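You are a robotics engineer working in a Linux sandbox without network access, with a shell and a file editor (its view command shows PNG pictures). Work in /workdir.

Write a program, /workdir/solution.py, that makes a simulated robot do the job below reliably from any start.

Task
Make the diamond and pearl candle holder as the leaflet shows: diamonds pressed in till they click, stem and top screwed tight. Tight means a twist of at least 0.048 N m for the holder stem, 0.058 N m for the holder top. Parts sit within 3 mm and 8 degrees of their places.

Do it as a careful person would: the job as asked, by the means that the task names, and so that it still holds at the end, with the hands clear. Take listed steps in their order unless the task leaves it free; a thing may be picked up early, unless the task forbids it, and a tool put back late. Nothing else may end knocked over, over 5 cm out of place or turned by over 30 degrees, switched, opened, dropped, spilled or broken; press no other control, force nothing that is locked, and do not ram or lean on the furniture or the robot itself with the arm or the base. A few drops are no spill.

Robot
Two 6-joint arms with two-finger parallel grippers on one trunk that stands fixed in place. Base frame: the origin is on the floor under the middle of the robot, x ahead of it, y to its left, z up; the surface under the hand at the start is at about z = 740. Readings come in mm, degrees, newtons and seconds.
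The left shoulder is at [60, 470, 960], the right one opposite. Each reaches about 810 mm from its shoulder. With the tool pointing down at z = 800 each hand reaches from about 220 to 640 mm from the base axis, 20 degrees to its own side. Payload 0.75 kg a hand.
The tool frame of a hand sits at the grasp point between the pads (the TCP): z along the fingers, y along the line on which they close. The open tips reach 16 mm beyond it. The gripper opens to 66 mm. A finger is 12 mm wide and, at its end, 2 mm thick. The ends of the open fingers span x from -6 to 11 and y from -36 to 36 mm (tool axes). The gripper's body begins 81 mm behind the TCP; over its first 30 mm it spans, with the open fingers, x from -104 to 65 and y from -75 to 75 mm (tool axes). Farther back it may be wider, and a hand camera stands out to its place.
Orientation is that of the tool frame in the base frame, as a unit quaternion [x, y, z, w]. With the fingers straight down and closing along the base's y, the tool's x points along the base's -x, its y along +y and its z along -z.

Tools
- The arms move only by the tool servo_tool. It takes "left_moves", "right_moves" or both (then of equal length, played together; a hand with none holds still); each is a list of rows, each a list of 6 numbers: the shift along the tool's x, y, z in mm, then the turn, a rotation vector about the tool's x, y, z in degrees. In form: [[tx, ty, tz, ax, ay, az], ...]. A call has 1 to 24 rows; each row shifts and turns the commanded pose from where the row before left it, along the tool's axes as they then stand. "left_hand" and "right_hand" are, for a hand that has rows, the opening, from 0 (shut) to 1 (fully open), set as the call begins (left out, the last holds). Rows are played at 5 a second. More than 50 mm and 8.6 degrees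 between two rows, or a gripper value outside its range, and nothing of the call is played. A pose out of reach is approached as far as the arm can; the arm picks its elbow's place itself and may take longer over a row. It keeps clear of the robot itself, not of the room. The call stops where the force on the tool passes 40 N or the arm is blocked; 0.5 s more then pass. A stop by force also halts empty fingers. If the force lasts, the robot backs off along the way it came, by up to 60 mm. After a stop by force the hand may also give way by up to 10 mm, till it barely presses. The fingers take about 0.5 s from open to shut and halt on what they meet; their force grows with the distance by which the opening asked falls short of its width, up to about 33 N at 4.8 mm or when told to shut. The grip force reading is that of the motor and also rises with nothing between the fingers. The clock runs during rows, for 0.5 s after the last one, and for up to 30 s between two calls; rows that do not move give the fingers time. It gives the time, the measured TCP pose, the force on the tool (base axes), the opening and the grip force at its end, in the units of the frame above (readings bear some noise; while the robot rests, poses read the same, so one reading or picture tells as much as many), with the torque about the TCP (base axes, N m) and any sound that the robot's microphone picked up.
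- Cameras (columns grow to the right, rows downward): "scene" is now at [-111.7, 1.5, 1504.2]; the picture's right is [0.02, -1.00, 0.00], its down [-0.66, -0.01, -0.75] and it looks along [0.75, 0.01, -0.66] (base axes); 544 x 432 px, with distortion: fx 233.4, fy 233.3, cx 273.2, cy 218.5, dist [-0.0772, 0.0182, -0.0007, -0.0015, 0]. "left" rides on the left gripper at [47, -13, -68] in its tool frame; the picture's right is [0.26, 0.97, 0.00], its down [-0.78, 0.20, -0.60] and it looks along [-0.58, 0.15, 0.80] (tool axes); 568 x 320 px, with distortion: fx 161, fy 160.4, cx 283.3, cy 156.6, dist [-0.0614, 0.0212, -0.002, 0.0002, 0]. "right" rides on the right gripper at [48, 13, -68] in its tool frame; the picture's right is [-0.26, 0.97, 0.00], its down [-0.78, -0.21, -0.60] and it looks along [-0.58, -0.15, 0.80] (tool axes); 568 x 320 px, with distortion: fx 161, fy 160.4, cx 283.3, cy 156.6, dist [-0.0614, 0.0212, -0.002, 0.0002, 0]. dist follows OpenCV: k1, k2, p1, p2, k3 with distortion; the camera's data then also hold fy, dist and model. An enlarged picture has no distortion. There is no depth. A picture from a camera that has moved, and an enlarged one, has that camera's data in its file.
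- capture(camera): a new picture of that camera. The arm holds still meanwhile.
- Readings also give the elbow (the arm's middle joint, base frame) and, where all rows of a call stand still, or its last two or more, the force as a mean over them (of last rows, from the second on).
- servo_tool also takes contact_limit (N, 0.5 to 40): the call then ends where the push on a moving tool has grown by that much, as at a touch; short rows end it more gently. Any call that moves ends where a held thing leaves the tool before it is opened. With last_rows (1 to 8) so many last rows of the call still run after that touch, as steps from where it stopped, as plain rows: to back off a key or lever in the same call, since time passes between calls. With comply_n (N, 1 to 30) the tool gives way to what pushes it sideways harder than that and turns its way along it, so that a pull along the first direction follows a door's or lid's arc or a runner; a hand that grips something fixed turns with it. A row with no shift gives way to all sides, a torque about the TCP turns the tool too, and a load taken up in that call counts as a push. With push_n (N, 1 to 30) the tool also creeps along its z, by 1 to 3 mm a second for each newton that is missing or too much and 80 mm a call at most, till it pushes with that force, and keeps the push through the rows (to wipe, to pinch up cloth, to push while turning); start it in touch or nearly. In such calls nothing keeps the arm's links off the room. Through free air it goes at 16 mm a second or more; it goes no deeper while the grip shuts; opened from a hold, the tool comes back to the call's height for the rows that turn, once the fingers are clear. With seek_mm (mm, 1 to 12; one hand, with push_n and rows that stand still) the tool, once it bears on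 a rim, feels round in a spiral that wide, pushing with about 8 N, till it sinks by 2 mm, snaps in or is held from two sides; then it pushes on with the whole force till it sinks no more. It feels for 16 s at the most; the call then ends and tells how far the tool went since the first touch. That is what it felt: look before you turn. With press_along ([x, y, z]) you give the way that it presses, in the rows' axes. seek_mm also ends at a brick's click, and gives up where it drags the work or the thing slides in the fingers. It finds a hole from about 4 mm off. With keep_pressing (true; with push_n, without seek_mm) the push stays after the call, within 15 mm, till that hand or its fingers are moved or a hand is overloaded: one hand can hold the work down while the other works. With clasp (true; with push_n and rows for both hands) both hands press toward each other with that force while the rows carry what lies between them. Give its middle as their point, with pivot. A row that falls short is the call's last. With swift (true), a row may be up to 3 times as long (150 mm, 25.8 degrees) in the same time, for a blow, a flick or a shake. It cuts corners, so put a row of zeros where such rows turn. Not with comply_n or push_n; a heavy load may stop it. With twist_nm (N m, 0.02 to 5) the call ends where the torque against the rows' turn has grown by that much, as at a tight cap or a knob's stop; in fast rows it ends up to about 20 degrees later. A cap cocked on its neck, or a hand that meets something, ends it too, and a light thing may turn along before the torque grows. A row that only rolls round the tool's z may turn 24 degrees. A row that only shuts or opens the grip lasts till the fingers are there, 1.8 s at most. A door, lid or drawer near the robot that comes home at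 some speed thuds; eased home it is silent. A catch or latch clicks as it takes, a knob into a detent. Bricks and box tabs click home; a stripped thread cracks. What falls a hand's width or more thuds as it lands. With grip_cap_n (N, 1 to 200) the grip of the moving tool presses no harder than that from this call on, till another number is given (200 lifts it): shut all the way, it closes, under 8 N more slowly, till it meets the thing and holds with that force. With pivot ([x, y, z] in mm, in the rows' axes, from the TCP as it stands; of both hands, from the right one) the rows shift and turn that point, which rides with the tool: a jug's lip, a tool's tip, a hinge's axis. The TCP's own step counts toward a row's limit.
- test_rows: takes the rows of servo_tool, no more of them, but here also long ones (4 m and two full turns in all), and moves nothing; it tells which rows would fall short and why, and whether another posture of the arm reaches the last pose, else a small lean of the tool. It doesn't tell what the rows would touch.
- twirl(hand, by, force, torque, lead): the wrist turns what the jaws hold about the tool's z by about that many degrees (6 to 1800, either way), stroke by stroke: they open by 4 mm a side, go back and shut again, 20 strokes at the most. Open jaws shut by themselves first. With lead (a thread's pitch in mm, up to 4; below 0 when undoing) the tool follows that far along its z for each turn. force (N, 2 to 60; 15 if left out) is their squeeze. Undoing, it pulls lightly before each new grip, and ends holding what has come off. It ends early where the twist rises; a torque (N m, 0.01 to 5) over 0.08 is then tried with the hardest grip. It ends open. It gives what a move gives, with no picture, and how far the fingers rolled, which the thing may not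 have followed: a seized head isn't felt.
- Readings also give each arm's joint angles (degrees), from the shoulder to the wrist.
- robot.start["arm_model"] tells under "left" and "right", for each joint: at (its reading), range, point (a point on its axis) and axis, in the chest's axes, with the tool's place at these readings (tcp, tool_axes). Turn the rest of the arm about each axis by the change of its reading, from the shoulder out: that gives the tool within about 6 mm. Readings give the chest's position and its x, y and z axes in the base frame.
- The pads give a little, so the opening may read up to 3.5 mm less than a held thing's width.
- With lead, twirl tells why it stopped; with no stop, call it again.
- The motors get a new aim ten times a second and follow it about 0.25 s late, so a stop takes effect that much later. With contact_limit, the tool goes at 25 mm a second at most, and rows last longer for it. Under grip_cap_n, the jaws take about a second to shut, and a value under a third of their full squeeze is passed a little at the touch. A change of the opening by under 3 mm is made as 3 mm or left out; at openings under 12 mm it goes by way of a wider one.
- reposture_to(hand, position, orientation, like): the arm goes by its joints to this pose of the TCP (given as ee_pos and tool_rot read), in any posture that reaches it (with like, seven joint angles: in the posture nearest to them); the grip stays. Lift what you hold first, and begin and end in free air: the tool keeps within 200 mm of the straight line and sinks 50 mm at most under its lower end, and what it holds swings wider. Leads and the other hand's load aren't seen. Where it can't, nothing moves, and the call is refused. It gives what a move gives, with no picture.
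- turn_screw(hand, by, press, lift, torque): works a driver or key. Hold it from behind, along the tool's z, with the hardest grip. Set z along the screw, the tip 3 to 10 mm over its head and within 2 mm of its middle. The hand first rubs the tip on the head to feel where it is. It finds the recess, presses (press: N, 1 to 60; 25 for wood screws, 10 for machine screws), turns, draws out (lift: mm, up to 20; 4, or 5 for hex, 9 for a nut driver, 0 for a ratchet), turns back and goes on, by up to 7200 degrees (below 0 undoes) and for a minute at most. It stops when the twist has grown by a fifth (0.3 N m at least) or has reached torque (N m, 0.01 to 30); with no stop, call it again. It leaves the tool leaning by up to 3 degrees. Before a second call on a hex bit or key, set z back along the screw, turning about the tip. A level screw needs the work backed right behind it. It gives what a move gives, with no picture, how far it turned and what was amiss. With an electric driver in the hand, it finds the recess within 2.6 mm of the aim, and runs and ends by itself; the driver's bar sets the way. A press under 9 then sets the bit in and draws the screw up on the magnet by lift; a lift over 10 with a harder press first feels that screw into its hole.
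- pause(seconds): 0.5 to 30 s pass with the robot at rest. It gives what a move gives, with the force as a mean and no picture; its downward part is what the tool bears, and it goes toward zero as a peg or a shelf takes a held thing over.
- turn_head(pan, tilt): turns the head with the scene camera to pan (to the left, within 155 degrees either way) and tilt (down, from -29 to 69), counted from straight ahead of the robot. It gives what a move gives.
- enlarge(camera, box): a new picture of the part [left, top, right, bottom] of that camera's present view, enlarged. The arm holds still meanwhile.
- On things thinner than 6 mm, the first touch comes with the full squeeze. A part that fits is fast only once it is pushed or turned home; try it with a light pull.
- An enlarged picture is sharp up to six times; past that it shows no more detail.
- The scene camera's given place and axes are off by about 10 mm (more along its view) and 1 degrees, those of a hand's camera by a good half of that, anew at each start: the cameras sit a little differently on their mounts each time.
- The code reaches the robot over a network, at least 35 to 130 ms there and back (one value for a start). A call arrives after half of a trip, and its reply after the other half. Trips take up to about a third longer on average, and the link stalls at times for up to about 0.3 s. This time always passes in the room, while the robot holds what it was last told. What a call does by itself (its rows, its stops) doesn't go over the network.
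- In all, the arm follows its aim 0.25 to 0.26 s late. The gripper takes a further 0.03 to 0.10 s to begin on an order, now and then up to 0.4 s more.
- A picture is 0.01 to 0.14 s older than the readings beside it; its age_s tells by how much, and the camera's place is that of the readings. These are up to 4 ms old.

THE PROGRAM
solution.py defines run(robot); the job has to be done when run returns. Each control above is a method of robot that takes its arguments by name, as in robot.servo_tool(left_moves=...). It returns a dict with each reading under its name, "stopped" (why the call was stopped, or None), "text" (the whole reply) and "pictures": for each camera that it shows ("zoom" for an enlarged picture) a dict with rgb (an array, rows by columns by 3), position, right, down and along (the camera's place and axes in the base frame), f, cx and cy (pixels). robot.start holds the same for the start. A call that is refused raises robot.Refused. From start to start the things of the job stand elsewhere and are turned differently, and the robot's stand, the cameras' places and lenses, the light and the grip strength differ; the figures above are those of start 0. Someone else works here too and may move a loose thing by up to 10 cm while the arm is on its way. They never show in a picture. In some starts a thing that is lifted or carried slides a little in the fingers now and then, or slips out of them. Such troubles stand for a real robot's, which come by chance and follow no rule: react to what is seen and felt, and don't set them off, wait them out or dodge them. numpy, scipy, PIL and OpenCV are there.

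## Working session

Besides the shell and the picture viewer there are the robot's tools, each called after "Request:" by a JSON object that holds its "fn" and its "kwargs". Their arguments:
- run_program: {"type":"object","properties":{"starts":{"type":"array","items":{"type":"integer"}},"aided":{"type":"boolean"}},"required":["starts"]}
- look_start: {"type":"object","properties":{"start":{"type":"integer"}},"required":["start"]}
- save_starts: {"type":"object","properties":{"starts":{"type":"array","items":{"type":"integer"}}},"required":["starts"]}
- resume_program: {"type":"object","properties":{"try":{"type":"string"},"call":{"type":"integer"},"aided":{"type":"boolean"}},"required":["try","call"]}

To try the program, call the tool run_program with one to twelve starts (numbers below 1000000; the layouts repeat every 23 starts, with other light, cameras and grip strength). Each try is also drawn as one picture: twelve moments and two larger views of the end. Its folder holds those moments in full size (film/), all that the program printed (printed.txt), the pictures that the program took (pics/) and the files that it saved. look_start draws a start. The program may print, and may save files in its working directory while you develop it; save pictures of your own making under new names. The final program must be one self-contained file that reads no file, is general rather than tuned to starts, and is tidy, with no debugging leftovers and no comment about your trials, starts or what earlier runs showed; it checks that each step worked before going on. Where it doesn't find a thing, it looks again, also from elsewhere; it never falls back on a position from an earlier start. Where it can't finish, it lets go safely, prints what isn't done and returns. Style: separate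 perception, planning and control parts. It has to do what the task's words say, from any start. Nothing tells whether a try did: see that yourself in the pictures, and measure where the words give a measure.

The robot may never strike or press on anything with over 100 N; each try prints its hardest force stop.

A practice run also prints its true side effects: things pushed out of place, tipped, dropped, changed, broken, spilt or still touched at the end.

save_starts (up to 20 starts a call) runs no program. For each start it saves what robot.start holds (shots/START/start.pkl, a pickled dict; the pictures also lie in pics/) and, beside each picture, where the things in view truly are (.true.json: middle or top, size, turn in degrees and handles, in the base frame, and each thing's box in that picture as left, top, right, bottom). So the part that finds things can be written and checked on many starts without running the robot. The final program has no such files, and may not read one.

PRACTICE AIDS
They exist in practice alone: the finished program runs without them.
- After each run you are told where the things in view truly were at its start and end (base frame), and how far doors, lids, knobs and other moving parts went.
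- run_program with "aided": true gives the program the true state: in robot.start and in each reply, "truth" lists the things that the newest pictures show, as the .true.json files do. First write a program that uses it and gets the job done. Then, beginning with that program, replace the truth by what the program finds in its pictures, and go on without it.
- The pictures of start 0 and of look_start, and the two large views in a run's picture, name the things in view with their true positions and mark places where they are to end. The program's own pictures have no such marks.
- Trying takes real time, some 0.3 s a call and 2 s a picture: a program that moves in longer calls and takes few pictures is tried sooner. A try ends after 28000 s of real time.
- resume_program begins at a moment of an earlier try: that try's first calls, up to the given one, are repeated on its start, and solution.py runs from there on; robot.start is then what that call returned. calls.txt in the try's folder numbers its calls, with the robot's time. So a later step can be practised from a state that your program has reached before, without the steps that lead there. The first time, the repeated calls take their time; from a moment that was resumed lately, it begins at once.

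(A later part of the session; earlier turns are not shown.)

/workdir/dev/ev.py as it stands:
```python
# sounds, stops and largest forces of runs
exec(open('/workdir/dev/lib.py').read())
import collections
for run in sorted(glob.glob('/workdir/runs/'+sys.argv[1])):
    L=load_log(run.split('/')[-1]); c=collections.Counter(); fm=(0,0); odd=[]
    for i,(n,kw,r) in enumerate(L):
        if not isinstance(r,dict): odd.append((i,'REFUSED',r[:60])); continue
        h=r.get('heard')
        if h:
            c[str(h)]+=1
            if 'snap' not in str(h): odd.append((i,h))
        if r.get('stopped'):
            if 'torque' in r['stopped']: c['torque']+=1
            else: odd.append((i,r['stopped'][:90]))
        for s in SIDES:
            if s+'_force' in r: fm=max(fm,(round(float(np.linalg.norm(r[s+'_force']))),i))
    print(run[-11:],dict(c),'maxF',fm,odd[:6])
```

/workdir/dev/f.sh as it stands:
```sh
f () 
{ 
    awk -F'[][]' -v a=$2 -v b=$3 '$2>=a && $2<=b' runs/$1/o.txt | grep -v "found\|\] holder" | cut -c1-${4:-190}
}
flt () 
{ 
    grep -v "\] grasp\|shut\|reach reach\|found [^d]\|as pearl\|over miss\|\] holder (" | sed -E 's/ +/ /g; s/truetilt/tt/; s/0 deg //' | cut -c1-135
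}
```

```bash
cd /workdir; . dev/f.sh; sed -n '22,47p' runs/039_start23/o.txt | flt; echo ...; sed -n '86,186p' runs/039_start23/o.txt | flt | grep -v "holder sup\|held sup\|confirm"
```

```text
[68] === STEP 1 diamond t 150 cpu 8 wall 113
[77] holder None (0.5, array([526.18, -95.55, 740.34]))
[77] found diamond 0.29 [491.27 211.05 750.76]
[77] found diamond 0.26 [508.24 284.51 751.02]
[77] found diamond 0.25 [476.63 117.03 766.03]
[77] found diamond 0.23 [526.2 64.64 765.65]
[77] found diamond 0.19 [336.97 56.28 756.98]
[77] found diamond 0.11 [422.32 141.61 756.47]
[80] holder sup 0.70 n 648 at [526.9 -94.2 739.8] tilt 1 moved [ 0.7 1.3 -0.2] 1 deg err [ 2.8 -1.2 -0.2] tt 0 yawerr -0
[80] tow right 3.4532522458107486 [[519.52 -92.07 739.81]
 [475.14 -79.22 739.85]
 [430.75 -66.38 739.89]
 [386.37 -53.54 739.93]
 [341.99 -40.7 739.97]]
[82] holder sup 0.70 n 483 at [526.7 -94.6 740.6] tilt 1 moved [-0.2 -0.4 0.8] 1 deg err [ 2.7 -1.5 0.6] tt 0 yawerr -0
[89] towed None 17.4 [7.3, 7.6, -4.9]
[93] holder sup 0.72 n 479 at [313.6 -32.9 740.7] tilt 0 moved [-0.4 0.2 0.7] err [ 3.5 -1.9 0.7] tt 0 yawerr -0
...
[156] === STEP 2 diamond t 293 cpu 33 wall 272
[165] found diamond 0.28 [403.07 -89.8 750.62]
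[165] found diamond 0.26 [491.74 211.6 750.63]
[165] found diamond 0.25 [508.26 284.49 751. ]
[165] found diamond 0.21 [520.48 64.36 771.53]
[165] found diamond 0.11 [427.76 143.11 750.92]
[170] inspect diamond sup 0.71 n 386 at [404.6 -89.2 750.7] tilt 90 moved [1.5 0.6 0.1] 12 deg err [ 3.1 -1.4 0.7] tt 90
[181] reach putting the diamond down [ 0.31 0.12 -0.06] None
[188] inspect diamond sup 0.54 n 370 at [ 480.2 -500.4 751.6] tilt 62 moved [-0.1 -0.6 0. ] 3 deg err [ 1.4 -0.9 0.9] tt 61
[200] in miss [-0. -0. -5.9] F [0.5, 0.6, 3.8] gap 19.8 
[201] press 15 [0.7, 0.5, 16.9] [-0.17 0.31 -1.51] 
[202] press 6 [1.5, 1.6, 23.2] [ 0.23 -0.31 -2.41] snap
[202] down miss [ 0.2 -0.4 -1.6] F [1.5, 1.6, 23.2] gap 19.8 
[205] === STEP 3 diamond t 371 cpu 48 wall 375
[216] found diamond 0.24 [491.86 211.5 750.64]
[216] found diamond 0.22 [526.33 64.6 765.65]
[216] found diamond 0.2 [502.3 282.46 756.99]
[216] found diamond 0.12 [427.83 142.72 750.77]
[220] inspect diamond sup 0.64 n 362 at [427.1 141.4 750. ] tilt 90 moved [-0.7 -1.3 -0.7] 108 deg err [ 2.9 -3. -0. ] tt 90
[231] reach putting the diamond down [-0.19 -0.32 -1.24] None
[238] inspect diamond sup 0.67 n 378 at [299.1 140.8 749.9] tilt 61 moved [-0.7 1.1 -0.5] 5 deg err [ 2.9 -3.5 -0.8] tt 63
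[250] in miss [-0.3 0.5 -6.9] F [-5.1, 7.2, 3.9] gap 20.4 
[251] press 15 [-4.2, 6.9, 18.3] [ 0.57 0.29 -1.4 ] snap
[251] down miss [ 0.4 0.7 -1.6] F [-4.2, 6.9, 18.3] gap 20.4 
[254] === STEP 4 diamond t 458 cpu 71 wall 474
[265] found diamond 0.26 [491.74 211.58 750.64]
[265] found diamond 0.25 [508.26 284.44 751.01]
[265] found diamond 0.21 [519.05 63.94 771.54]
[269] inspect diamond sup 0.65 n 397 at [490.2 209.9 751.6] tilt 112 moved [-1.5 -1.7 1. ] 146 deg err [ 2.1 -3.7 -0. ] tt 114
[281] reach putting the diamond down [ 0.05 -0.66 0.86] None
[288] inspect diamond sup 0.67 n 435 at [297.8 137.5 749.6] tilt 62 moved [-2.3 -1.8 -2.9] 1 deg err [ 2.2 -3.2 -1.1] tt 63
[302] in miss [ 0.4 0.3 -6.3] F [-5.7, 9.5, 4.9] gap 19.8 
[303] press 15 [-3.9, 6.5, 18.2] [ 0.3 0.58 -1.59] snap
[303] down miss [ 0.7 0.8 -1.2] F [-3.9, 6.5, 18.2] gap 19.8 
[306] === STEP 5 diamond t 574 cpu 113 wall 612
```

```bash
cd /workdir; cat > dev/t42.py <<'E'
import sys,glob,pickle
import numpy as np
def load(f):
    h=open(f,'rb')
    while True:
        try: yield pickle.load(h)
        except EOFError: return
r,name,a,b=sys.argv[1],sys.argv[2],int(sys.argv[3]),int(sys.argv[4]); last=None
for i,(n,kw,rep) in enumerate(load('runs/'+r+'/log.pks')):
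    if a<=i<=b and isinstance(rep,dict):
        if rep.get('heard') : print(i,'heard',rep['heard'])
        if n in('capture','enlarge') and rep.get('truth'):
            t=[(*map(round,u['centre']),u['tilt']) for u in rep['truth'] if name in u['name'] and (len(sys.argv)>5 or u['centre'][0]<380)]
            if t and (last is None or not set(t)<=set(last)): print(i,t); last=t
E
python3 dev/t42.py 039_start23 diamond 110 460 | cut -c1-200
```

```text
112 [(336, -97, 788, 6)]
119 [(308, -47, 764, 117)]
140 [(308, -47, 764, 117), (351, -83, 790, 20)]
142 [(308, -47, 764, 117), (321, -61, 788, 3)]
151 heard snap
153 heard pop
157 [(309, -45, 763, 101)]
196 [(309, -45, 763, 101), (338, 41, 788, 16)]
198 [(309, -45, 763, 101), (334, -8, 785, 2)]
202 heard snap
208 [(309, -45, 763, 101), (333, -8, 763, 0)]
228 [(309, -45, 763, 101), (333, -8, 763, 0), (368, 134, 791, 90)]
236 [(309, -45, 763, 101), (333, -8, 763, 0), (294, 142, 749, 63)]
246 [(309, -45, 763, 101), (333, -8, 763, 0), (297, -88, 790, 19)]
248 [(309, -45, 763, 101), (333, -8, 763, 0), (344, -38, 783, 2)]
251 heard snap
257 [(309, -45, 763, 101), (333, -8, 763, 0), (341, -38, 763, 0)]
286 [(309, -45, 763, 101), (333, -8, 763, 0), (294, 138, 749, 63), (341, -38, 763, 0)]
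298 [(309, -45, 763, 101), (333, -8, 763, 0), (284, -88, 789, 18), (341, -38, 763, 0)]
300 [(309, -45, 763, 101), (333, -8, 763, 0), (281, -22, 784, 2), (341, -38, 763, 0)]
303 heard snap
309 [(309, -45, 763, 101), (333, -8, 763, 0), (281, -22, 763, 0), (341, -38, 763, 0)]
337 [(295, 141, 749, 63), (309, -45, 763, 101), (333, -8, 763, 0), (281, -22, 763, 0), (341, -38, 763, 0)]
347 [(288, -90, 791, 18), (309, -45, 763, 101), (333, -8, 763, 0), (281, -22, 763, 0), (341, -38, 763, 0)]
349 [(290, -51, 785, 2), (309, -45, 763, 101), (333, -8, 763, 0), (281, -22, 763, 0), (341, -38, 763, 0)]
390 [(281, 474, 975, 34), (309, -46, 763, 111), (333, -8, 763, 0), (281, -22, 763, 0), (341, -38, 763, 0)]
401 [(289, -93, 792, 19), (309, -46, 763, 111), (333, -8, 763, 0), (281, -22, 763, 0), (341, -38, 763, 0)]
403 [(292, -53, 785, 2), (309, -46, 763, 111), (333, -8, 763, 0), (281, -22, 763, 0), (341, -38, 763, 0)]
444 [(293, 141, 749, 63), (309, -46, 763, 110), (333, -8, 763, 0), (281, -23, 763, 0), (341, -38, 763, 0)]
```

```bash
cd /workdir; . dev/f.sh; grep -n "STEP\|DROP\|TROUBLE" runs/039_start28/o.txt | cut -c1-110 | head -32; python3 dev/ev.py '039*' | cut -c1-250
```

```text
1:[0] === STEP 0 None t 0 cpu 0 wall 0
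22:[70] === STEP 1 diamond t 157 cpu 8 wall 119
70:[137] === STEP 2 diamond t 266 cpu 26 wall 236
98:[174] === STEP 3 diamond t 325 cpu 38 wall 309
128:[216] === STEP 4 diamond t 397 cpu 55 wall 395
152:[253] === STEP 5 diamond t 449 cpu 67 wall 459
185:[309] === STEP 6 diamond t 548 cpu 83 wall 566
216:[361] === STEP 7 holder stem t 639 cpu 98 wall 662
230:[382] DROP holder stem at [576.16 222.7  809.31]
231:[384] TROUBLE lifting the holder stem: the held thing has left the tool 
258:[443] TROUBLE the holder stem is not in its place 
301:[548] TROUBLE the holder stem is not in its place 
349:[668] === STEP 8 white pearl t 1135 cpu 166 wall 1240
362:[689] DROP white pearl at [ 455.74 -322.52  769.42]
363:[691] TROUBLE lifting the white pearl: the held thing has left the tool 
383:[729] === STEP 9 pink pearl t 1238 cpu 183 wall 1350
402:[765] === STEP 10 white pearl t 1290 cpu 193 wall 1410
429:[823] TROUBLE the white pearl does not go into its place 
450:[881] TROUBLE the white pearl does not go into its place 
469:[931] === STEP 11 holder top t 1520 cpu 224 wall 1711
479:[951] DROP holder top at [571.04 -99.05 804.94]
480:[953] TROUBLE lifting the holder top: the held thing has left the tool 
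524:[1069] === STEP 12 pearl band t 1778 cpu 256 wall 2076
541:[1107] === STEP 13 candle t 1838 cpu 270 wall 2154
551:[1134] DROP candle at [326.85  11.71 928.09]
552:[1136] TROUBLE looking at the holder: the held thing has left the tool 
557:[1153] TROUBLE no candle is to be had 
612:[1296] TROUBLE no candle is to be had 
617:[1312] TROUBLE no candle is to be had 
622:[1328] TROUBLE no candle is to be had 
627:[1344] TROUBLE no candle is to be had 
682:[1487] TROUBLE no candle is to be had 
039_start11 {'snap': 6, 'torque': 4} maxF (24, 125) []
039_start17 {'snap': 6, 'torque': 3} maxF (28, 272) []
039_start23 {'snap': 6, 'pop': 1, 'torque': 4, 'thud': 1} maxF (35, 151) [(153, 'pop'), (1056, 'thud'), (1152, 'stopped in row 5 (right hand): the held thing left the tool; the commanded pose is now the')]
039_start24 {'snap': 6, 'torque': 4, 'thud': 2} maxF (27, 290) [(596, 'thud'), (903, 'thud')]
039_start26 {'snap': 6, 'torque': 1} maxF (25, 340) []
039_start28 {'snap': 6, 'pop': 1, 'torque': 3} maxF (30, 306) [(483, 'pop')]
/039_start7 {'snap': 6, 'torque': 3} maxF (29, 310) []
/039_start9 {'snap': 6, 'torque': 3} maxF (24, 354) []
```

```bash
cd /workdir; . dev/f.sh; sed -n '229,348p' runs/039_start28/o.txt | flt | grep -v "holder sup"; python3 dev/t42.py 039_start28 stem 380 560 all| cut -c1-200
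```

```text
[382] DROP holder stem at [576.16 222.7 809.31]
[384] TROUBLE lifting the holder stem: the held thing has left the tool 
[399] held sup 0.62 n 256 at [357.4 145.8 804. ] tilt 2 moved [ 2.7 -0.2 16.1] 2 deg err [1.4 0.8 3. ] tt 3
[408] in miss [ 2.7 -3.8 2.9] F [3.7, -5.4, 13.6] gap 6.8 
[417] in miss [ 2.4 -1.1 -0.3] F [-1.7, 0.9, 9.9] gap 6.8 
[420] in miss [ 2.5 -1.3 -0.3] F [-5.4, 9.2, 4.8] gap 6.8 
[423] in miss [-1. 0.1 -3.7] F [-1.4, 3.5, 3.8] gap 6.8 
[424] down miss [-0.8 -0.1 -3.6] F [1.8, -2.6, 7.7] gap 6.8 
[432] holder aside [-20. 0. 30.] sup 0.33 n 896 at [348.5 3.8 740.6] tilt 0 moved [ 0. -0.8 0.3] 1 deg err [ 1.6 -0.2 0.6] tt 0 yawerr 
[434] sits sup 0.22 n 308 at [348.6 5.3 795.3] tilt 0 moved [ 0.1 0.6 -2.4] 1 deg err [ 7.6 -3.7 0.3] tt 6
[437] sits sup 0.37 n 309 at [347.4 6.2 804.4] tilt 2 moved [-1.6 1.1 6.8] 1 deg err [ 6.4 -2.8 9.4] tt 6
[441] holder aside [-20. 0. 30.] sup 0.36 n 934 at [349. 1.2 736.7] tilt 1 moved [ 0.7 -3.9 -2.9] 1 deg err [ 1.9 -2.7 -3.3] tt 0 yawer
[443] sits sup 0.17 n 308 at [350.1 1.8 792.4] tilt 1 moved [ 1.3 -0.1 -2.3] err [ 9.1 -7.2 -2.6] tt 6
[443] TROUBLE the holder stem is not in its place 
[459] inspect holder stem sup 0.24 n 283 at [556.7 -80.8 774. ] tilt 103 moved [ 20.8 -21.3 18.7] 32 deg err [215.7 -89.8 -21. ] tt 6
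[463] inspect holder stem sup 0.26 n 432 at [565. -76.9 773.7] tilt 106 moved [ 8.3 4. -0.3] 19 deg err [224. -85.9 -21.3] tt 6
[469] onholder holder stem sup 0.73 n 616 at [342.4 9.1 795.6] tilt 6 moved [0. 0. 0.] err [1.4 0.1 0.6] tt 6
[473] inspect holder stem sup 0.50 n 614 at [339.7 9.9 795.6] tilt 2 moved [-2.7 0.7 -0.1] 6 deg err [-1.3 0.9 0.6] tt 6
[477] inspect holder stem sup 0.55 n 616 at [341.2 9.6 795.8] tilt 4 moved [ 1.5 -0.3 0.2] 3 deg err [0.2 0.6 0.8] tt 6
[479] confirm sup 0.33 n 308 at [343.2 9. 796.2] tilt 5 moved [ 2. -0.6 0.4] 1 deg err [ 2.2 -0. 1.2] tt 6
[485] held sup 0.69 n 237 at [293.8 193.4 816.7] tilt 3 moved [ 0. -0.1 2.9] 3 deg err [ 0.8 -0.6 -1.3] tt 2
[496] in miss [ 0.2 -1.6 -0.4] F [-5.0, 7.0, 6.0] gap 6.8 
[499] in miss [ 1. -2.3 -0.1] F [-4.3, 7.5, 7.7] gap 6.8 
[508] in miss [-0.5 -3.2 -0.1] F [1.4, -2.4, 9.6] gap 6.8 
[515] in miss [ 0.6 -2.6 -0.3] F [0.4, 1.0, 9.3] gap 6.8 
[518] in miss [ 1.5 -2.9 -0.8] F [1.2, -2.9, 10.3] gap 6.8 
[525] in miss [ 0.9 0.1 -4.5] F [-3.1, 5.9, 2.6] gap 6.8 
[526] down miss [ 0.6 0. -3.6] F [-5.7, 9.3, 4.9] gap 6.8 
[534] holder aside [-20. 0. 30.] sup 0.34 n 918 at [344.4 7.9 737.4] tilt 1 moved [-2.3 -1.8 -2.7] 1 deg err [ 3.2 -2.1 -2.6] tt 0 yawe
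[536] sits sup 0.24 n 309 at [342.9 10.3 793.5] tilt 1 moved [ 0.7 0.6 -4.5] 1 deg err [-5.1 27.3 35.5] tt 104
[540] holder aside [-20. 0. 30.] sup 0.36 n 894 at [342.9 10.4 740. ] tilt 1 moved [ 0.6 0.8 -0. ] 1 deg err [1.8 0.5 0. ] tt 0 yawerr 
[542] sits sup 0.18 n 309 at [341.8 11.7 792. ] tilt 2 moved [-0.8 0.6 -6.2] 1 deg err [-6.2 28.7 34. ] tt 104
[546] holder aside [-20. 0. 30.] sup 0.34 n 864 at [341.9 9.6 739.5] tilt 0 moved [-0.6 -0.7 -0.7] err [ 0.9 -0.3 -0.5] tt 0 yawerr 0
[548] sits sup 0.24 n 308 at [342.1 11.6 795.3] tilt 3 moved [-0.7 0.5 -3.9] 2 deg err [-5.9 28.6 37.3] tt 104
[548] TROUBLE the holder stem is not in its place 
[564] onholder holder stem sup 0.61 n 467 at [350.3 -16.5 758.4] tilt 103 moved [0. 0. 0.] err [2.3 0.5 0.4] tt 104
[570] inspect holder stem sup 0.63 n 519 at [349.7 -12.8 755.8] tilt 104 moved [-0.6 3.7 -2.7] 1 deg err [ 1.7 4.2 -2.2] tt 104
[572] confirm sup 0.63 n 287 at [350.2 -13. 756.4] tilt 105 moved [ 0.5 -0.2 0.6] err [ 2.2 4. -1.6] tt 104
[579] held sup 0.82 n 237 at [ 314.9 -213.4 820.6] tilt 24 moved [-0.1 0.1 -0.5] err [ 2.9 3.6 -0.4] tt 23
[582] holder aside [-60. -80. 60.] sup 0.54 n 448 at [342.1 13.3 738.5] tilt 0 moved [-0.8 0.9 -1.5] err [ 2.1 3.2 -1.5] tt 0 yawerr -0
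[585] in miss [0.1 1.6 0.2] F [-1.8, -3.4, 9.5] gap 6.8 
[588] in miss [-0.3 1.1 -4.2] F [-5.7, -5.0, 4.7] gap 6.8 
[589] down miss [ 0.1 1. -0.2] F [-3.5, -3.2, 9.1] gap 6.8 
[596] sits sup 0.67 n 308 at [341.9 14.2 796.8] tilt 0 moved [-0.2 0.6 0. ] err [ 1.9 4.2 -1.2] tt 0
[605] stroke 309 2.73 [341.2 10.4 816.5] F [4.8, 8.0, 15.2] Mz 0.0 gap 6.8 foot [340.0, 10.0, 749.0] yaw -104 t0 stem [340.0, 10.0, 797
[618] stroke 310 1.65 [341.7 11.3 815.5] F [0.9, 1.9, 17.2] Mz 0.03 gap 6.5 foot [340.0, 10.0, 749.0] yaw -104 t0 stem [340.0, 10.0, 79
[631] stroke 309 0.58 [341.8 11.1 813.9] F [-1.1, -1.3, 15.1] Mz 0.0 gap 6.5 foot [341.0, 10.0, 749.0] yaw -104 t0 stem [341.0, 10.0, 7
[644] stroke 309 -0.50 [341.9 10.9 807.1] F [6.7, 11.9, 12.1] Mz 0.07 gap 6.8 foot [341.0, 10.0, 749.0] yaw -104 t0 stem [341.0, 10.0, 
[657] stroke 10 -0.53 [337.4 15.3 773.5] F [-5.6, -10.5, -1.1] Mz 0.04 gap 16.6 stopped in row 6 (right hand): the torque grew by the a
[661] stroke 5 -0.55 [336.9 15.6 773.4] F [-4.2, -8.0, 8.1] Mz 0.23 gap 16.6 foot [340.0, 9.0, 749.0] yaw -104 t0 stem [340.0, 9.0, 794
[668] sits sup 0.68 n 281 at [342.3 13.2 793.6] tilt 0 moved [0.1 0.1 0.3] err [ 2.3 4.2 -0.4] tt 0
387 [(285, 470, 939, 3)]
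399 [(356, 145, 801, 3)]
401 [(345, 5, 814, 1)]
430 [(341, 9, 795, 6)]
483 heard pop
485 [(293, 194, 818, 2)]
487 [(347, 8, 817, 1)]
532 [(348, -17, 758, 104)]
```

```bash
cd /workdir; cat > /tmp/a.py <<'E'
import pickle,numpy as np
def load(f):
    h=open(f,'rb')
    while True:
        try: yield pickle.load(h)
        except EOFError: return
for i,(n,kw,rep) in enumerate(load('runs/039_start28/log.pks')):
    if isinstance(rep,dict) and n in('capture','enlarge') and rep.get('truth') and 360<i<560:
        t=[(u['centre'],u['tilt'],u['yaw']) for u in rep['truth'] if 'diamond'in u['name'] and abs(u['centre'][0]-318)<9 and abs(u['centre'][1]-27)<9]
        if t: print(i,t)
    if 478<i<486 and isinstance(rep,dict): print('   ',i,n,{k:v for k,v in kw.items() if 'moves' not in k},rep.get('left_force'),rep.get('left_ee_pos'),rep.get('left_finger_gap'),rep.get('heard'))
E
python3 /tmp/a.py | cut -c1-180; cat src/35_closeups.py
```

```text
364 [([323.0, 23.0, 763.0], 0, 77.0)]
365 [([323.0, 23.0, 763.0], 0, 77.0)]
366 [([323.0, 23.0, 763.0], 0, 77.0)]
367 [([323.0, 23.0, 763.0], 0, 77.0)]
368 [([323.0, 23.0, 763.0], 0, 77.0)]
369 [([323.0, 23.0, 763.0], 0, 77.0)]
370 [([323.0, 23.0, 763.0], 0, 77.0)]
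371 [([323.0, 23.0, 763.0], 0, 77.0)]
372 [([323.0, 23.0, 763.0], 0, 77.0)]
374 [([323.0, 23.0, 763.0], 0, 77.0)]
376 [([323.0, 23.0, 763.0], 0, 77.0)]
378 [([323.0, 23.0, 763.0], 0, 77.0)]
387 [([323.0, 23.0, 763.0], 0, 77.0)]
388 [([323.0, 23.0, 763.0], 0, 77.0)]
389 [([323.0, 23.0, 763.0], 0, 77.0)]
390 [([323.0, 23.0, 763.0], 0, 77.0)]
391 [([323.0, 23.0, 763.0], 0, 77.0)]
392 [([323.0, 23.0, 763.0], 0, 77.0)]
393 [([323.0, 23.0, 763.0], 0, 77.0)]
394 [([323.0, 23.0, 763.0], 0, 77.0)]
395 [([323.0, 23.0, 763.0], 0, 77.0)]
399 [([323.0, 23.0, 763.0], 0, 77.0)]
401 [([323.0, 23.0, 763.0], 0, 77.0)]
430 [([323.0, 23.0, 763.0], 0, 77.0)]
432 [([323.0, 23.0, 763.0], 0, 77.0)]
434 [([323.0, 23.0, 763.0], 0, 77.0)]
436 [([323.0, 23.0, 763.0], 0, 77.0)]
437 [([323.0, 23.0, 763.0], 0, 77.0)]
439 [([323.0, 23.0, 763.0], 0, 77.0)]
441 [([323.0, 23.0, 763.0], 0, 77.0)]
443 [([323.0, 23.0, 763.0], 0, 77.0)]
446 [([323.0, 23.0, 763.0], 0, 77.0)]
447 [([323.0, 23.0, 763.0], 0, 77.0)]
448 [([323.0, 23.0, 763.0], 0, 77.0)]
449 [([323.0, 23.0, 763.0], 0, 77.0)]
450 [([323.0, 23.0, 763.0], 0, 77.0)]
451 [([323.0, 23.0, 763.0], 0, 77.0)]
452 [([323.0, 23.0, 763.0], 0, 77.0)]
453 [([323.0, 23.0, 763.0], 0, 77.0)]
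454 [([323.0, 23.0, 763.0], 0, 77.0)]
457 [([323.0, 23.0, 763.0], 0, 77.0)]
459 [([323.0, 23.0, 763.0], 0, 77.0)]
461 [([323.0, 23.0, 763.0], 0, 77.0)]
463 [([323.0, 23.0, 763.0], 0, 77.0)]
467 [([323.0, 23.0, 763.0], 0, 77.0)]
469 [([323.0, 23.0, 763.0], 0, 77.0)]
471 [([323.0, 23.0, 763.0], 0, 77.0)]
473 [([323.0, 23.0, 763.0], 0, 77.0)]
475 [([323.0, 23.0, 763.0], 0, 77.0)]
477 [([323.0, 23.0, 763.0], 0, 77.0)]
479 [([323.0, 23.0, 763.0], 0, 77.0)]
    479 enlarge {'camera': 'left', 'box': [224, 76, 340, 141]} None None None None
    480 servo_tool {} [-0.9, -0.3, 3.4] [344.0, 2.5, 836.0] 21.3 None
    481 servo_tool {} [-2.2, 1.6, 2.3] [343.5, 3.1, 827.6] 21.3 None
    482 servo_tool {'grip_cap_n': 200.0, 'left_hand': 0.0} [-4.7, 6.8, 2.4] [342.6, 2.8, 826.6] 6.5 None
    483 servo_tool {} [1.3, -3.0, -5.4] [344.6, 3.6, 864.2] 6.8 pop
    484 servo_tool {} [0.3, -0.6, 3.3] [293.8, 190.1, 850.2] 6.8 None
485 [([321.0, 29.0, 764.0], 0, 79.0)]
    485 enlarge {'camera': 'left', 'box': [183, 85, 369, 189]} None None None None
487 [([321.0, 29.0, 764.0], 0, 79.0)]
532 [([318.0, 31.0, 764.0], 0, 87.0)]
534 [([318.0, 31.0, 764.0], 0, 87.0)]
536 [([318.0, 31.0, 764.0], 0, 87.0)]
538 [([318.0, 31.0, 764.0], 0, 87.0)]
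540 [([318.0, 31.0, 764.0], 0, 87.0)]
542 [([318.0, 31.0, 764.0], 0, 87.0)]
544 [([318.0, 31.0, 764.0], 0, 87.0)]
546 [([318.0, 31.0, 764.0], 0, 87.0)]
548 [([318.0, 31.0, 764.0], 0, 87.0)]
551 [([318.0, 31.0, 764.0], 0, 87.0)]
552 [([318.0, 31.0, 764.0], 0, 87.0)]
553 [([318.0, 31.0, 764.0], 0, 87.0)]
554 [([318.0, 31.0, 764.0], 0, 87.0)]
555 [([318.0, 31.0, 764.0], 0, 87.0)]
556 [([318.0, 31.0, 764.0], 0, 87.0)]
557 [([318.0, 31.0, 764.0], 0, 87.0)]
558 [([318.0, 31.0, 764.0], 0, 87.0)]
559 [([318.0, 31.0, 764.0], 0, 87.0)]
# ======================================================================================
# Perception: exact poses, from the hands' cameras
# ======================================================================================

SURE = 0.4  # share of an outline that has to lie on edges for a part to count as seen
CLEAR = 0.6  # with that share there is no need to look for a better fit


def edge_maps(views, point, cell):
    return [EdgeMap(view, min(1 / (cell * view.scale(point)), 1.0)) for view in views]


def grid(span, step):
    return np.arange(-round(span / step), round(span / step) + 1) * step


def directions(step):
    """Unit vectors all round, about that many degrees apart."""
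    return [heading(azimuth, tilt) for tilt in np.arange(0, 180.1, step)
            for azimuth in np.linspace(0, 360, 1 + int(360 * heading(0, tilt)[0] / step), False)]


def spins(kind):
    """Turns about its own axis after which a part looks different."""
    return [pose(rotation(Z * spin)) for spin in ((0, 9, 18, 27) if kind is DIAMOND else (0,))]


def blocked(eye, points, solids):
    """Which points some solids hide."""
    length = np.linalg.norm(eye - points, axis=1)
    rays, hidden = (eye - points) / length[:, None], np.zeros(len(points), bool)
    for solid in solids:
        size = math.hypot(solid.half[0], solid.half[2]) + solid.padding + 1
        offset = solid.T[:3, 3] - points
        along = (offset * rays).sum(1)
        near = np.nonzero((offset**2).sum(1) - along**2 < size**2)[0]
        steps = np.clip(along[near, None] + grid(size, 2.5), 0.5, length[near, None])
        samples = points[near, None] + rays[near, None] * steps[..., None]
        hidden[near] |= (solid.distance(samples.reshape(-1, 3)).reshape(steps.shape) < 1.0).any(1)
    return hidden


@dataclass
class Group:
    """The shape of some parts that are joined, as far as they and other parts leave it in sight."""

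    parts: list
    others: list
    quiet: float = 0.0

    def contour(self, view, T):
        eye, pieces = transform(inverse(T), view.eye), []
        for part in self.parts:
            contour = part.kind.shape.contour(view, T @ part.T)
            contour.points = transform(part.T, contour.points)
            screens = [solid for other in self.parts + self.others if other is not part for solid in other.solids()]
            pieces.append(contour.where(~blocked(eye, contour.points, screens)))
        return Contour(*map(np.concatenate, zip(*[vars(piece).values() for piece in pieces])))


def measure_part(views, part, scene, span=21.0):
    """The fit of a part that is only roughly placed, from views in different directions."""
    kind, cell = part.kind, float(np.clip(part.kind.radius / 30, 0.55, 1.0))
    shifts = box(grid(span, cell * 1.3), grid(span, cell * 1.3), grid(18, 1.0))
    places = part.position + shifts
    solids = [stand.solid(T) for stand, T in scene.stands.items()]
    solids += [solid for other in scene.holder() for solid in other.solids() if kind.ball]
    room = np.min([places[:, 2] - TABLE] + [solid.distance(places) for solid in solids], axis=0)
    shifts = shifts[room >= min(min(map(kind.height, kind.rests)), 10, room.max()) - 4]
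    poses = [pose(R, part.position) for R in kind.orientations(max(4.2, kind.radius / 7))]
    matches = [T for _, _, T in match_shape(edge_maps(views, part.position, cell), kind.shape, poses, shifts)]
    by_tilt = {round(T[2, 2], 2): T for T in reversed(matches)}
    starts, turning = [*by_tilt.values(), *matches[1:3]], 10.0
    holes = transform(scene.stands[DIAMOND_STAND], STAND_HOLES)
    if kind in (DIAMOND, STEM) and np.linalg.norm((holes - matches[0][:3, 3])[:, :2], axis=1).min() < 4:
        starts, turning = [by_tilt[1.0]], 0.3
    doubt, reaches = (turning, turning, 10, 3, 3, 3), np.array([3, 2, 1.3, 1]) * cell
    return max((fit_shape(views, kind.shape, T @ spin, doubt, reaches) for T in starts for spin in spins(kind)),
               key=lambda fit: fit.merit)


def recognise(views, part):
    """The kind of a part that has been fitted; the small round ones may be taken for each other."""
    if part.kind is DIAMOND:
        pearl = fit_shape(views, Shape(WHITE_PEARL.shape.solids), pose(position=part.position), LOOSE, (2, 1.3, 0.8, 0.55))
        trace("  as pearl", round(pearl.support, 2))
        if pearl.support < 0.75:
            return DIAMOND
    elif not part.kind.ball:
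        return part.kind
    red, green, _ = np.median(views[0].rgb[silhouette(views[0], part.outline(-3))], axis=0)
    return PINK_PEARL if red > 1.28 * green else WHITE_PEARL


def confirm_part(view, part, others=(), spread=(1.5, 1.5, 0.5)):
    """The fit of a part that is expected at a certain pose, give or take so many millimetres."""
    shape = Group([Part(part.kind, np.eye(4))], [other.moved(inverse(part.T)) for other in others])
    shifts = box(*[grid(2.5 * along, 0.6) for along in spread])
    T = match_shape(edge_maps([view], part.position, 0.6), shape, [part.T], shifts)[0][2]
    doubt = (1, 1, 8, *spread)
    return max((fit_shape([view], shape, T @ spin, doubt, (1.5, 1, 0.7), prior=part.T @ spin) for spin in spins(part.kind)),
               key=lambda fit: fit.merit)


def measure_held(view, held):
    """The fit, in the tool's frame, of a part between the fingers, which may have slid or swung there."""
    kind, pads, R = held.kind, pose(position=(PAD_MIDDLE, 0, 9)), view.hand[:3, :3]
    expected = view.hand @ held.T
    edges = edge_maps([view], expected[:3, 3], 0.6)

    def swung(angles):
        return [view.hand @ pads @ pose(rotation(Y * angle)) @ inverse(pads) @ held.T for angle in angles]

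    def fitted(T):
        sideways, doubt = 8.0 if kind.ball else 2.0, np.zeros((6, 6))
        doubt[:3, :3] = R @ np.diag([sideways, 6.0, sideways]) ** 2 @ R.T + 64 * np.outer(T[:3, 2], T[:3, 2])
        doubt[3:, 3:] = R @ np.diag([2.5, 0.6 if kind.ball else 1.0, 2.5]) ** 2 @ R.T
        return [fit_shape([view], kind.shape, T @ spin, doubt, (2, 1.3, 0.9, 0.6, 0.5)) for spin in spins(kind)]

    shifts = np.vstack([unit([1, 0, 0.55]) * slide + Y * side for slide in grid(8, 0.5) for side in grid(1, 0.5)])
    matches = match_shape(edges, kind.shape, swung(grid(18, 3)), shifts @ R.T)
    start = max(matches, key=lambda m: m[0] - 0.005 * abs(m[0]) * angle_between(m[2][:3, 2], expected[:3, 2]))[2]
    fit = max(fitted(start) + fitted(expected), key=lambda fit: fit.merit)
    if fit.support < CLEAR or kind.hue and kind.ball:
        anyhow = [axis_pose(fit.T[:3, 3], axis) for axis in directions(13)] if kind.ball else swung(grid(90, 4))
        others = [other for match in match_shape(edges, kind.shape, anyhow, shifts @ R.T)[:5] for other in fitted(match[2])]
        fit = max([fit] + [other for other in others if other.merit > fit.merit + 15], key=lambda fit: fit.merit)
    return replace(fit, T=inverse(view.hand) @ fit.T)


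def measure_holder(view, T, fittings, others=(), span=8.0, turn=3.0):
    """The fit of the foot with all that is mounted on it; it may have moved and turned by up to so much."""
    parts = [Part(SET_DIAMOND, part.T) if part.kind is DIAMOND else part for part in fittings]
    shape = Group([Part(FOOT, np.eye(4))] + parts, [other.moved(inverse(T)) for other in others])
    levels, doubt = ((0,), (0.01, 0.01, 3, 3, 3, 0.8)) if view.hand is None else ((-3, 0, 3), (0.3, 0.3, 3, 3, 3, 1.5))
    poses = [flattened(T) @ pose(rotation(Z * angle), Z * level) for angle in grid(turn, 3) for level in levels]
    shifts = box(grid(span, 0.8), grid(span, 0.8), (0,))
    starts = [match[2] for match in match_shape(edge_maps([view], T[:3, 3], 0.8), shape, poses, shifts)[:3]]
    fits = [fit_shape([view], shape, start, doubt, (3, 2, 1.4, 1, 0.7, 0.7)) for start in starts + [flattened(T)]]
    return max(fits, key=lambda fit: fit.merit)
```

```bash
cd /workdir; . dev/f.sh; sed -n '545,560p' runs/039_start28/o.txt | flt; python3 dev/t42.py 039_start28 candle 1130 1160 all| cut -c1-200;  sed -n '402,468p' runs/039_start28/o.txt | flt; cat src/30_survey.py | sed -n '60,182p'
```

```text
[1123] confirm sup 0.60 n 322 at [ 592.4 -187.1 772.5] tilt 0 moved [ 0.2 -0.1 0. ] err [2.4 4.9 1.1] tt 0
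[1129] held sup 0.71 n 277 at [ 345.4 -123.1 811.6] tilt 0 moved [ 0.1 0.2 -0.3] err [2.4 3.9 0.2] tt 0
[1132] holder aside [ 0. -20. 0.] sup 0.41 n 463 at [338.2 12.4 733.7] tilt 1 moved [-5.8 1.6 -6.3] 1 deg err [-0.8 4.5 -6.3] tt 0 yawe
[1134] DROP candle at [326.85 11.71 928.09]
[1136] TROUBLE looking at the holder: the held thing has left the tool 
[1153] onholder candle sup 0.42 n 651 at [338.9 16. 887. ] tilt 1 moved [0. 0. 0.] err [-10.2 6.1 2.6] tt 46
[1153] TROUBLE no candle is to be had 
1132 [(341, -12, 917, 0)]
1140 [(349, 10, 892, 46)]
[765] === STEP 10 white pearl t 1290 cpu 193 wall 1410
[779] inspect white pearl sup 0.64 n 319 at [515.6 -49.9 750.2] tilt 20 moved [-1.5 1.6 -0. ] 21 deg err [ 1.6 5.1 -0.8] tt 113
[781] confirm sup 0.58 n 162 at [515.5 -50.2 750.4] tilt 20 moved [-0.1 -0.3 0.2] err [ 1.5 4.8 -0.6] tt 113
[787] held sup 0.56 n 100 at [279.5 43.4 788.2] tilt 14 moved [-0.8 0. 0.2] 4 deg err [ 1.5 3.4 -1.8] tt 116
[789] holder sup 0.54 n 647 at [342. 12. 739.2] tilt 0 moved [-1. 0.3 -0.8] err [ 2. 3. -0.8] tt 0 yawerr -0
[791] in miss [0.9 1.1 0.9] F [2.8, -0.7, 14.8] gap 22.1 
[794] in miss [1. 1.2 1. ] F [0.1, -3.2, 11.4] gap 22.1 
[801] in miss [1.1 2. 0.9] F [-0.2, -1.2, 10.1] gap 22.1 
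[804] in miss [1. 0.6 0.9] F [-2.2, -2.9, 11.2] gap 22.1 
[813] in miss [0.5 0.8 1. ] F [-2.3, -4.7, 10.6] gap 22.1 
[818] in miss [0.8 0.5 0.8] F [0.0, -3.6, 12.2] gap 22.1 
[821] in miss [3.1 3.4 0.3] F [-0.9, -3.7, 6.6] gap 22.1 
[823] TROUBLE the white pearl does not go into its place 
[836] held sup 0.60 n 104 at [311.3 81. 783.8] tilt 13 moved [-2.2 -0.4 2.6] 4 deg err [ 1.3 6. -4.2] tt 117
[838] holder sup 0.50 n 657 at [342.1 12.3 738.3] tilt 1 moved [-1. 0.4 -1.7] 1 deg err [ 2. 3.4 -1.7] tt 0 yawerr -0
[847] in miss [2.1 1.1 0.2] F [1.4, 1.2, 9.3] gap 22.1 
[854] in miss [ 1.2 0.2 -0.3] F [2.6, 1.5, 12.9] gap 22.1 
[857] in miss [0.8 0.3 0.5] F [1.8, -1.5, 13.0] gap 22.1 
[862] in miss [ 2.1 0.8 -0.3] F [2.3, -0.1, 12.8] gap 22.1 
[867] in miss [1. 0.5 0.2] F [2.8, 1.7, 11.5] gap 22.1 
[872] in miss [0.4 0.2 1. ] F [-6.1, -10.2, 10.0] gap 22.1 
[879] in miss [0.2 1.1 0.2] F [1.8, -0.4, 11.8] gap 22.1 
[881] TROUBLE the white pearl does not go into its place 
[886] reach putting the white pearl down [ 0.03 -0.83 0.74] None
[903] inspect white pearl sup 0.76 n 310 at [ 357.7 -203.8 750.4] tilt 68 moved [ 0.5 0.6 -1.1] 146 deg err [ 2.7 4.2 -0.6] tt 113
[905] confirm sup 0.84 n 149 at [ 358.5 -204.1 751.3] tilt 68 moved [ 0.8 -0.3 0.9] err [3.5 3.9 0.3] tt 113
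[912] held sup 0.86 n 104 at [338.1 84.1 787.9] tilt 10 moved [ 0. 0.1 -0.1] err [ 1.1 3.1 -2.1] tt 171
[914] holder sup 0.50 n 658 at [342.4 12.8 738.1] tilt 1 moved [-0.7 0.5 -1.9] 1 deg err [ 1.3 2.9 -1.9] tt 0 yawerr -0
[923] in miss [ 0.3 0.6 -7. ] F [1.3, 2.0, 2.7] gap 22.4 
[924] down miss [0.5 0.3 0.8] F [2.6, 0.9, 3.2] gap 22.4 
[930] holder sup 0.52 n 940 at [342.5 13.6 738.6] tilt 0 moved [0.2 0.8 0.5] err [ 1.5 3.6 -1.4] tt 0 yawerr 0
[931] sits sup 0.79 n 134 at [342.6 13.3 819.1] tilt 1 moved [ 0.3 -0.4 0.5] 1 deg err [ 1.6 4.3 -0.9] tt 179
    return {
        "purple": (blue > 1.17 * green) & (red > 1.05 * green) & (blue > 0.55),
        "pink": (red > 1.3 * green) & (red > 1.1 * blue) & (blue > 0.85 * green) & (red > 0.45),
        "cream": (red > np.where(red > 1.04 * blue, 0.9, 1.2)) & (red < 1.2 * green) & (blue > 0.7 * red),
        "tan": (red > 1.45 * blue) & (green > 1.15 * blue) & (red > 0.5),
    }


def find_leaflet(view):
    """A box that holds the leaflet, or None."""
    red, _, blue = cv2.split(balanced(view))
    paper = opened(closed(red > np.where(red > 1.07 * blue, 1.05, 1.4), 6), 9)
    pieces = [pixels for pixels in blobs(paper, 900 * MAP_SCALE**2) if pixels[:, 1].min() < 10]
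    if not pieces:
        return None
    corners = view.on_plane(cv2.convexHull(np.vstack(pieces).astype(np.int32))[:, 0], TABLE)
    yaw = min(np.arange(-40, 40, 0.5), key=lambda yaw: (corners.mean(0) - corners).dot(heading(yaw)).max())
    depth, across = corners @ heading(yaw), corners @ heading(yaw + 90)
    edge = across[depth < depth.min() + 25]
    middle = heading(yaw) * (depth.min() + 97) + heading(yaw + 90) * (edge.min() + edge.max()) / 2
    return Solid(shifted(flat_pose(*middle[:2], yaw), Z * 150), (100, max(np.ptp(edge) / 2, 420 - np.ptp(edge) / 2) + 12, 150))


class Search:
    """Looks for parts in one wide picture, striking out whatever it has accounted for."""

    def __init__(self, view, scene):
        self.view, self.scene, self.hues = view, scene, hue_masks(view)
        self.scale = view.scale(view.on_plane(np.array([view.width, view.height]) / 2, TABLE))
        self.edges = EdgeMap(view, min(MAP_SCALE / self.scale, 1.0))
        self.open, self.matches = np.ones((view.height, view.width), bool), {}
        for wall in scene.walls:
            points = transform(wall.T, box(*[np.linspace(-h, h, 21) for h in wall.half]))
            if len(ahead := points[unit(points - view.eye) @ view.T[:3, 2] > 0.35]):
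                self.strike(grown(silhouette(view, ahead), 3 * self.scale))
        outlines = np.zeros((view.height, view.width), np.uint8)
        for stand, T in scene.stands.items():
            seen = fit_shape([view], stand.shape, T, (0.3, 0.3, 1, 5, 5, 1), (5, 3, 2)).T
            corners = transform(seen, stand.shape.solids[0])
            cv2.polylines(outlines, [hull(view, corners), hull(view, corners[1::2])], True, 1, int(5 * self.scale))
        self.edges.erase(outlines > 0)
        marked = (view.sharpness > 3.6) & (outlines == 0) | self.hues["purple"] | self.hues["pink"]
        self.busy = opened(closed(marked & self.open, 9 * self.scale), 2 * self.scale)

    def strike(self, mask):
        self.open &= ~mask
        self.edges.erase(mask)
        self.matches = {key: found for key, found in self.matches.items()
                        if not any(mask[inside].any() for _, _, inside in found)}

    def account_for(self, part):
        pieces = [part.outline(1.5)] if part.kind is not STEM else [
            transform(part.T, corners * [1.4, 1.4, 1.02]) for corners in STEM.shape.solids]
        for points in pieces:
            self.strike(silhouette(self.view, points))

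    def best(self, kind):
        """The likeliest place of a part of some kind: how well it matches there, and the part."""
        found, mask = [], self.busy & self.open
        if kind is FOOT:
            mask = opened(mask, 30 * self.scale)
        elif kind is STEM:  # it may be cut in two where it crosses the edge of a stand
            mask = grown(mask, 5 * self.scale)
        for pixels in blobs(mask, 3 * kind.radius * self.scale**2):
            if kind.hue:
                pixels = pixels[self.hues[kind.hue][pixels[:, 1], pixels[:, 0]]]
            if len(pixels) > 40 * self.scale**2 and np.ptp(pixels, axis=0).max() > kind.radius * self.scale:
                key = kind, pixels.tobytes()
                self.matches[key] = self.matches.get(key) or self.match(kind, pixels)
                found += self.matches[key]
        found = [match for match in found if not self.scene.ruled_out(match[1])]
        return max(found, key=lambda match: match[0], default=(0.0, None))[:2]

    def match(self, kind, pixels):
        view, found = self.view, []
        places = view.on_plane(pixels, TABLE + min(kind.radius, 20))
        middle, span = (places.min(0) + places.max(0)) / 2, np.ptp(places, axis=0) / 2
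        span = np.full(2, 18.0) if kind is FOOT else span + (6 if kind.ball else 0.3 * kind.radius)
        shifts = box(*[np.arange(-s, s, 1 / MAP_SCALE) for s in span[:2]], (0,))
        poses = [pose(R, view.on_plane(view.project(middle), TABLE + kind.height(angle_between(R[:, 2], Z))))
                 for R in kind.orientations({FOOT: 4, STEM: 8}.get(kind, 18))]
        poses = [T for _, _, T in match_shape([self.edges], kind.shape, poses, shifts)]
        poses = poses[:2] + [T for T in poses[2:] if T[2, 2] > 0.99][:1]
        for _, share, T in match_shape([self.edges], kind.shape, poses, box(grid(8, 0.8), grid(8, 0.8), (0,))):
            pixel, upright = view.project(T[:3, 3]), T[2, 2] > 0.99
            level = self.scene.level(view.on_plane(pixel, T[2, 3] + 12))
            if upright and kind in (DIAMOND, STEM):
                level, share = max(level - 7.5, TABLE), share * (1.5 if kind is STEM and level > TABLE else 1)
            T = pose(T[:3, :3], view.on_plane(pixel, T[2, 3] + level - TABLE))
            part = Part(kind, fit_shape([view], kind.shape, T, (3, 3, 3, 3, 3, 0.5), (3, 2, 1.5), self.struck).T)
            inside = np.nonzero(silhouette(view, part.outline()))
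            if len(inside[0]):
                fill = (self.hues[kind.hue] if kind.hue else self.busy)[inside].mean() / (0.6 if kind.ball else 0.2)
                found.append((share * min(fill, 1.0) * self.open[inside].mean(), part, inside))
        return found

    def struck(self, view, points):
        pixels = np.clip(np.rint(view.project(points)).astype(int), 0, [view.width - 1, view.height - 1])
        return ~self.open[pixels[:, 1], pixels[:, 0]]

    def candidates(self, kind, most, least=LEAST_SHARE):
        """Up to so many likely parts of some kind, the likeliest first."""
        for _ in range(most):
            share, part = self.best(kind)
            trace("  found", kind.name, round(share, 2), part and part.position)
            if share < least:
                break
            self.account_for(part)
            yield part

    def loose_parts(self, held):
        """The parts that are neither mounted nor, by their kinds, held."""
        for part in self.scene.holder():
            self.account_for(part)
        return [part for kind in (CANDLE, PINK_PEARL, BAND, TOP, STEM, WHITE_PEARL, DIAMOND)
                for part in self.candidates(kind, len(self.scene.free_seats(kind)) - held.count(kind))]

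    def pegs(self):
        spots = [self.view.on_plane(pixels.mean(0), TABLE + 17)
                 for pixels in blobs(self.hues["tan"] & self.open, 20 * self.scale**2)]
        return [rod(5.5, TABLE, TABLE + 20.5, centre=spot[:2]) for spot in spots if self.scene.level(spot) > TABLE]
```

```bash
cd /workdir; . dev/f.sh; grep -n "STEP\|DROP" runs/039_start26/o.txt | cut -c1-110 | tail -8; grep "found white" runs/039_start26/o.txt | tail -4; for k in 8 9 10 11 12 13 7; do echo step $k; for r in runs/03[679]_start*; do awk -v k=$k '/=== STEP/{s=$4} s==k && /  sits /{printf "%s ",$4}' $r/o.txt; done; echo; done; sed -n 1,58p src/30_survey.py
```

```text
136:[236] === STEP 5 diamond t 397 cpu 60 wall 425
159:[270] === STEP 6 diamond t 451 cpu 72 wall 485
202:[343] === STEP 7 holder stem t 591 cpu 95 wall 630
217:[369] DROP holder stem at [346.97  34.69 872.71]
272:[514] === STEP 8 white pearl t 912 cpu 124 wall 972
285:[537] DROP white pearl at [285.16  63.79 823.85]
306:[577] === STEP 9 pink pearl t 1012 cpu 143 wall 1077
320:[603] DROP pink pearl at [343.36   2.09 851.49]
[986]   found white pearl 0.0 None
[1002]   found white pearl 0.0 None
[1018]   found white pearl 0.0 None
[1162]   found white pearl 0.0 None
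step 8
0.88 0.84 0.87 0.91 0.77 0.92 0.85 0.85 0.80 0.77 0.80 0.82 0.86 0.86 0.86 0.86 0.91 0.88 0.74 0.76 0.90 
step 9
0.87 0.85 0.87 0.90 0.86 0.93 0.88 0.84 0.83 0.86 0.89 0.91 0.93 0.87 0.85 0.93 0.93 0.85 0.84 0.96 
step 10
0.90 0.85 0.91 0.95 0.77 0.91 0.86 0.85 0.94 0.82 0.80 0.95 0.93 0.94 0.94 0.83 0.91 0.79 0.83 0.88 
step 11
0.58 0.50 0.32 0.71 0.59 0.58 0.48 0.70 0.57 0.59 0.50 0.55 0.46 0.49 0.50 0.48 0.53 0.48 0.45 0.49 0.53 0.47 0.53 0.57 0.60 0.48 0.63 0.58 0.55 0.49 0.52 0.54 0.54 0.49 0.42 0.68 0.47 0.49 0.45 0.53 0.52 
step 12
0.75 0.75 0.79 0.78 0.64 0.73 0.78 0.70 0.74 0.66 0.78 0.70 0.63 0.76 0.74 0.64 0.57 0.63 0.62 
step 13
0.69 0.69 0.77 0.69 0.61 0.66 0.62 0.69 0.71 0.68 0.71 0.77 0.75 0.71 0.65 0.69 0.61 0.69 
step 7
0.68 0.78 0.72 0.71 0.73 0.79 0.71 0.75 0.77 0.70 0.77 0.65 0.75 0.65 0.76 0.76 0.69 0.64 0.41 0.49 0.64 0.77 0.75 0.42 0.26 0.56 0.53 0.58 0.80 0.60 0.74 0.72 0.78 0.74 0.74 0.56 0.58 0.80 0.76 0.74 0.50 0.65 0.56 0.67 0.22 0.37 0.17 0.24 0.18 0.24 0.67 0.68 0.75 0.67 0.74 0.76 
# ======================================================================================
# Perception: the whole table, from the head's camera
# ======================================================================================

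WORK_AREA = ((240.0, 800.0), (-590.0, 590.0))
TILES = [box((x - 140, x + 140), (y - 155, y + 155), (TABLE + 10,)) for x in (350, 610) for y in (420, 140, -140, -420)]
MAP_SCALE = 1.25  # pixels per millimetre of the table
LEAST_SHARE = 0.11  # of an outline that has to match for a closer look to be worth while


def overhead(whole, tiles):
    """Joins the head camera's pictures into one that looks straight down from the same eye."""
    (near, far), (right, left) = WORK_AREA
    x, y, z = whole.eye
    rows, columns = int((far - near) * MAP_SCALE), int((left - right) * MAP_SCALE)
    view = View({"rgb": np.zeros((rows, columns, 3), np.uint8), "position": whole.eye, "right": -Y, "down": -X,
                 "along": -Z, "f": (z - TABLE) * MAP_SCALE, "cx": (left - y) * MAP_SCALE,
                 "cy": (far - x) * MAP_SCALE}, "scene")
    view.stated, view.turn = whole.stated, inverse(whole.T) @ view.T
    points = view.on_plane(np.dstack(np.meshgrid(np.arange(columns), np.arange(rows))), TABLE).astype(np.float32)
    base = sample(whole.rgb, whole.project(points)).astype(np.float32)
    total, weight = 1e-3 * base, np.full((rows, columns, 1), 1e-3, np.float32)
    for tile in tiles:
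        pixels = tile.project(points)
        border = np.minimum(pixels - 2, [tile.width - 3, tile.height - 3] - pixels).min(2)
        inside = border > 0
        colours = sample(tile.rgb, pixels)[inside].astype(np.float32)
        share = np.minimum(border[inside], 40)[:, None] ** 2 / 400
        total[inside] += share * colours * np.median(base[inside] / np.maximum(colours, 1), 0)
        weight[inside] += share
    view.rgb = np.clip(total / weight, 0, 255).astype(np.uint8)
    return view


def find_stands(view):
    """The fits of the two dark stands, by kind, as far as they are seen."""
    found = {}
    for darkness in (0.42, 0.33, 0.52):
        for pixels in blobs(opened(view.gray < darkness * np.median(view.gray), 6), 12000 * MAP_SCALE**2):
            centre, _, angle = cv2.minAreaRect(view.on_plane(pixels, TABLE + 7)[:, :2].astype(np.float32))
            options = [(fit_shape([view], kind.shape, flat_pose(*centre, angle + turn), (1.5, 1.5, 5, 15, 15, 15),
                                  (10, 6, 4, 2.5, 1.5)), kind) for kind in STANDS for turn in (0, 90)]
            fit, kind = max(options, key=lambda option: option[0].support - abs(option[0].T[2, 3] - TABLE) / 150)
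            if fit.support > (found[kind].support if kind in found else 0.5):
                found[kind] = fit
        if len(found) == len(STANDS):
            break
    return found


def balanced(view):
    """The picture in units of the table's colour, smoothed a little."""
    rgb = cv2.GaussianBlur(view.rgb, (0, 0), 0.8).astype(np.float32)
    table = view.gray[::4, ::4] > 0.6 * np.percentile(view.gray, 80)
    return rgb / np.median(rgb[::4, ::4][table], 0)


def hue_masks(view):
```

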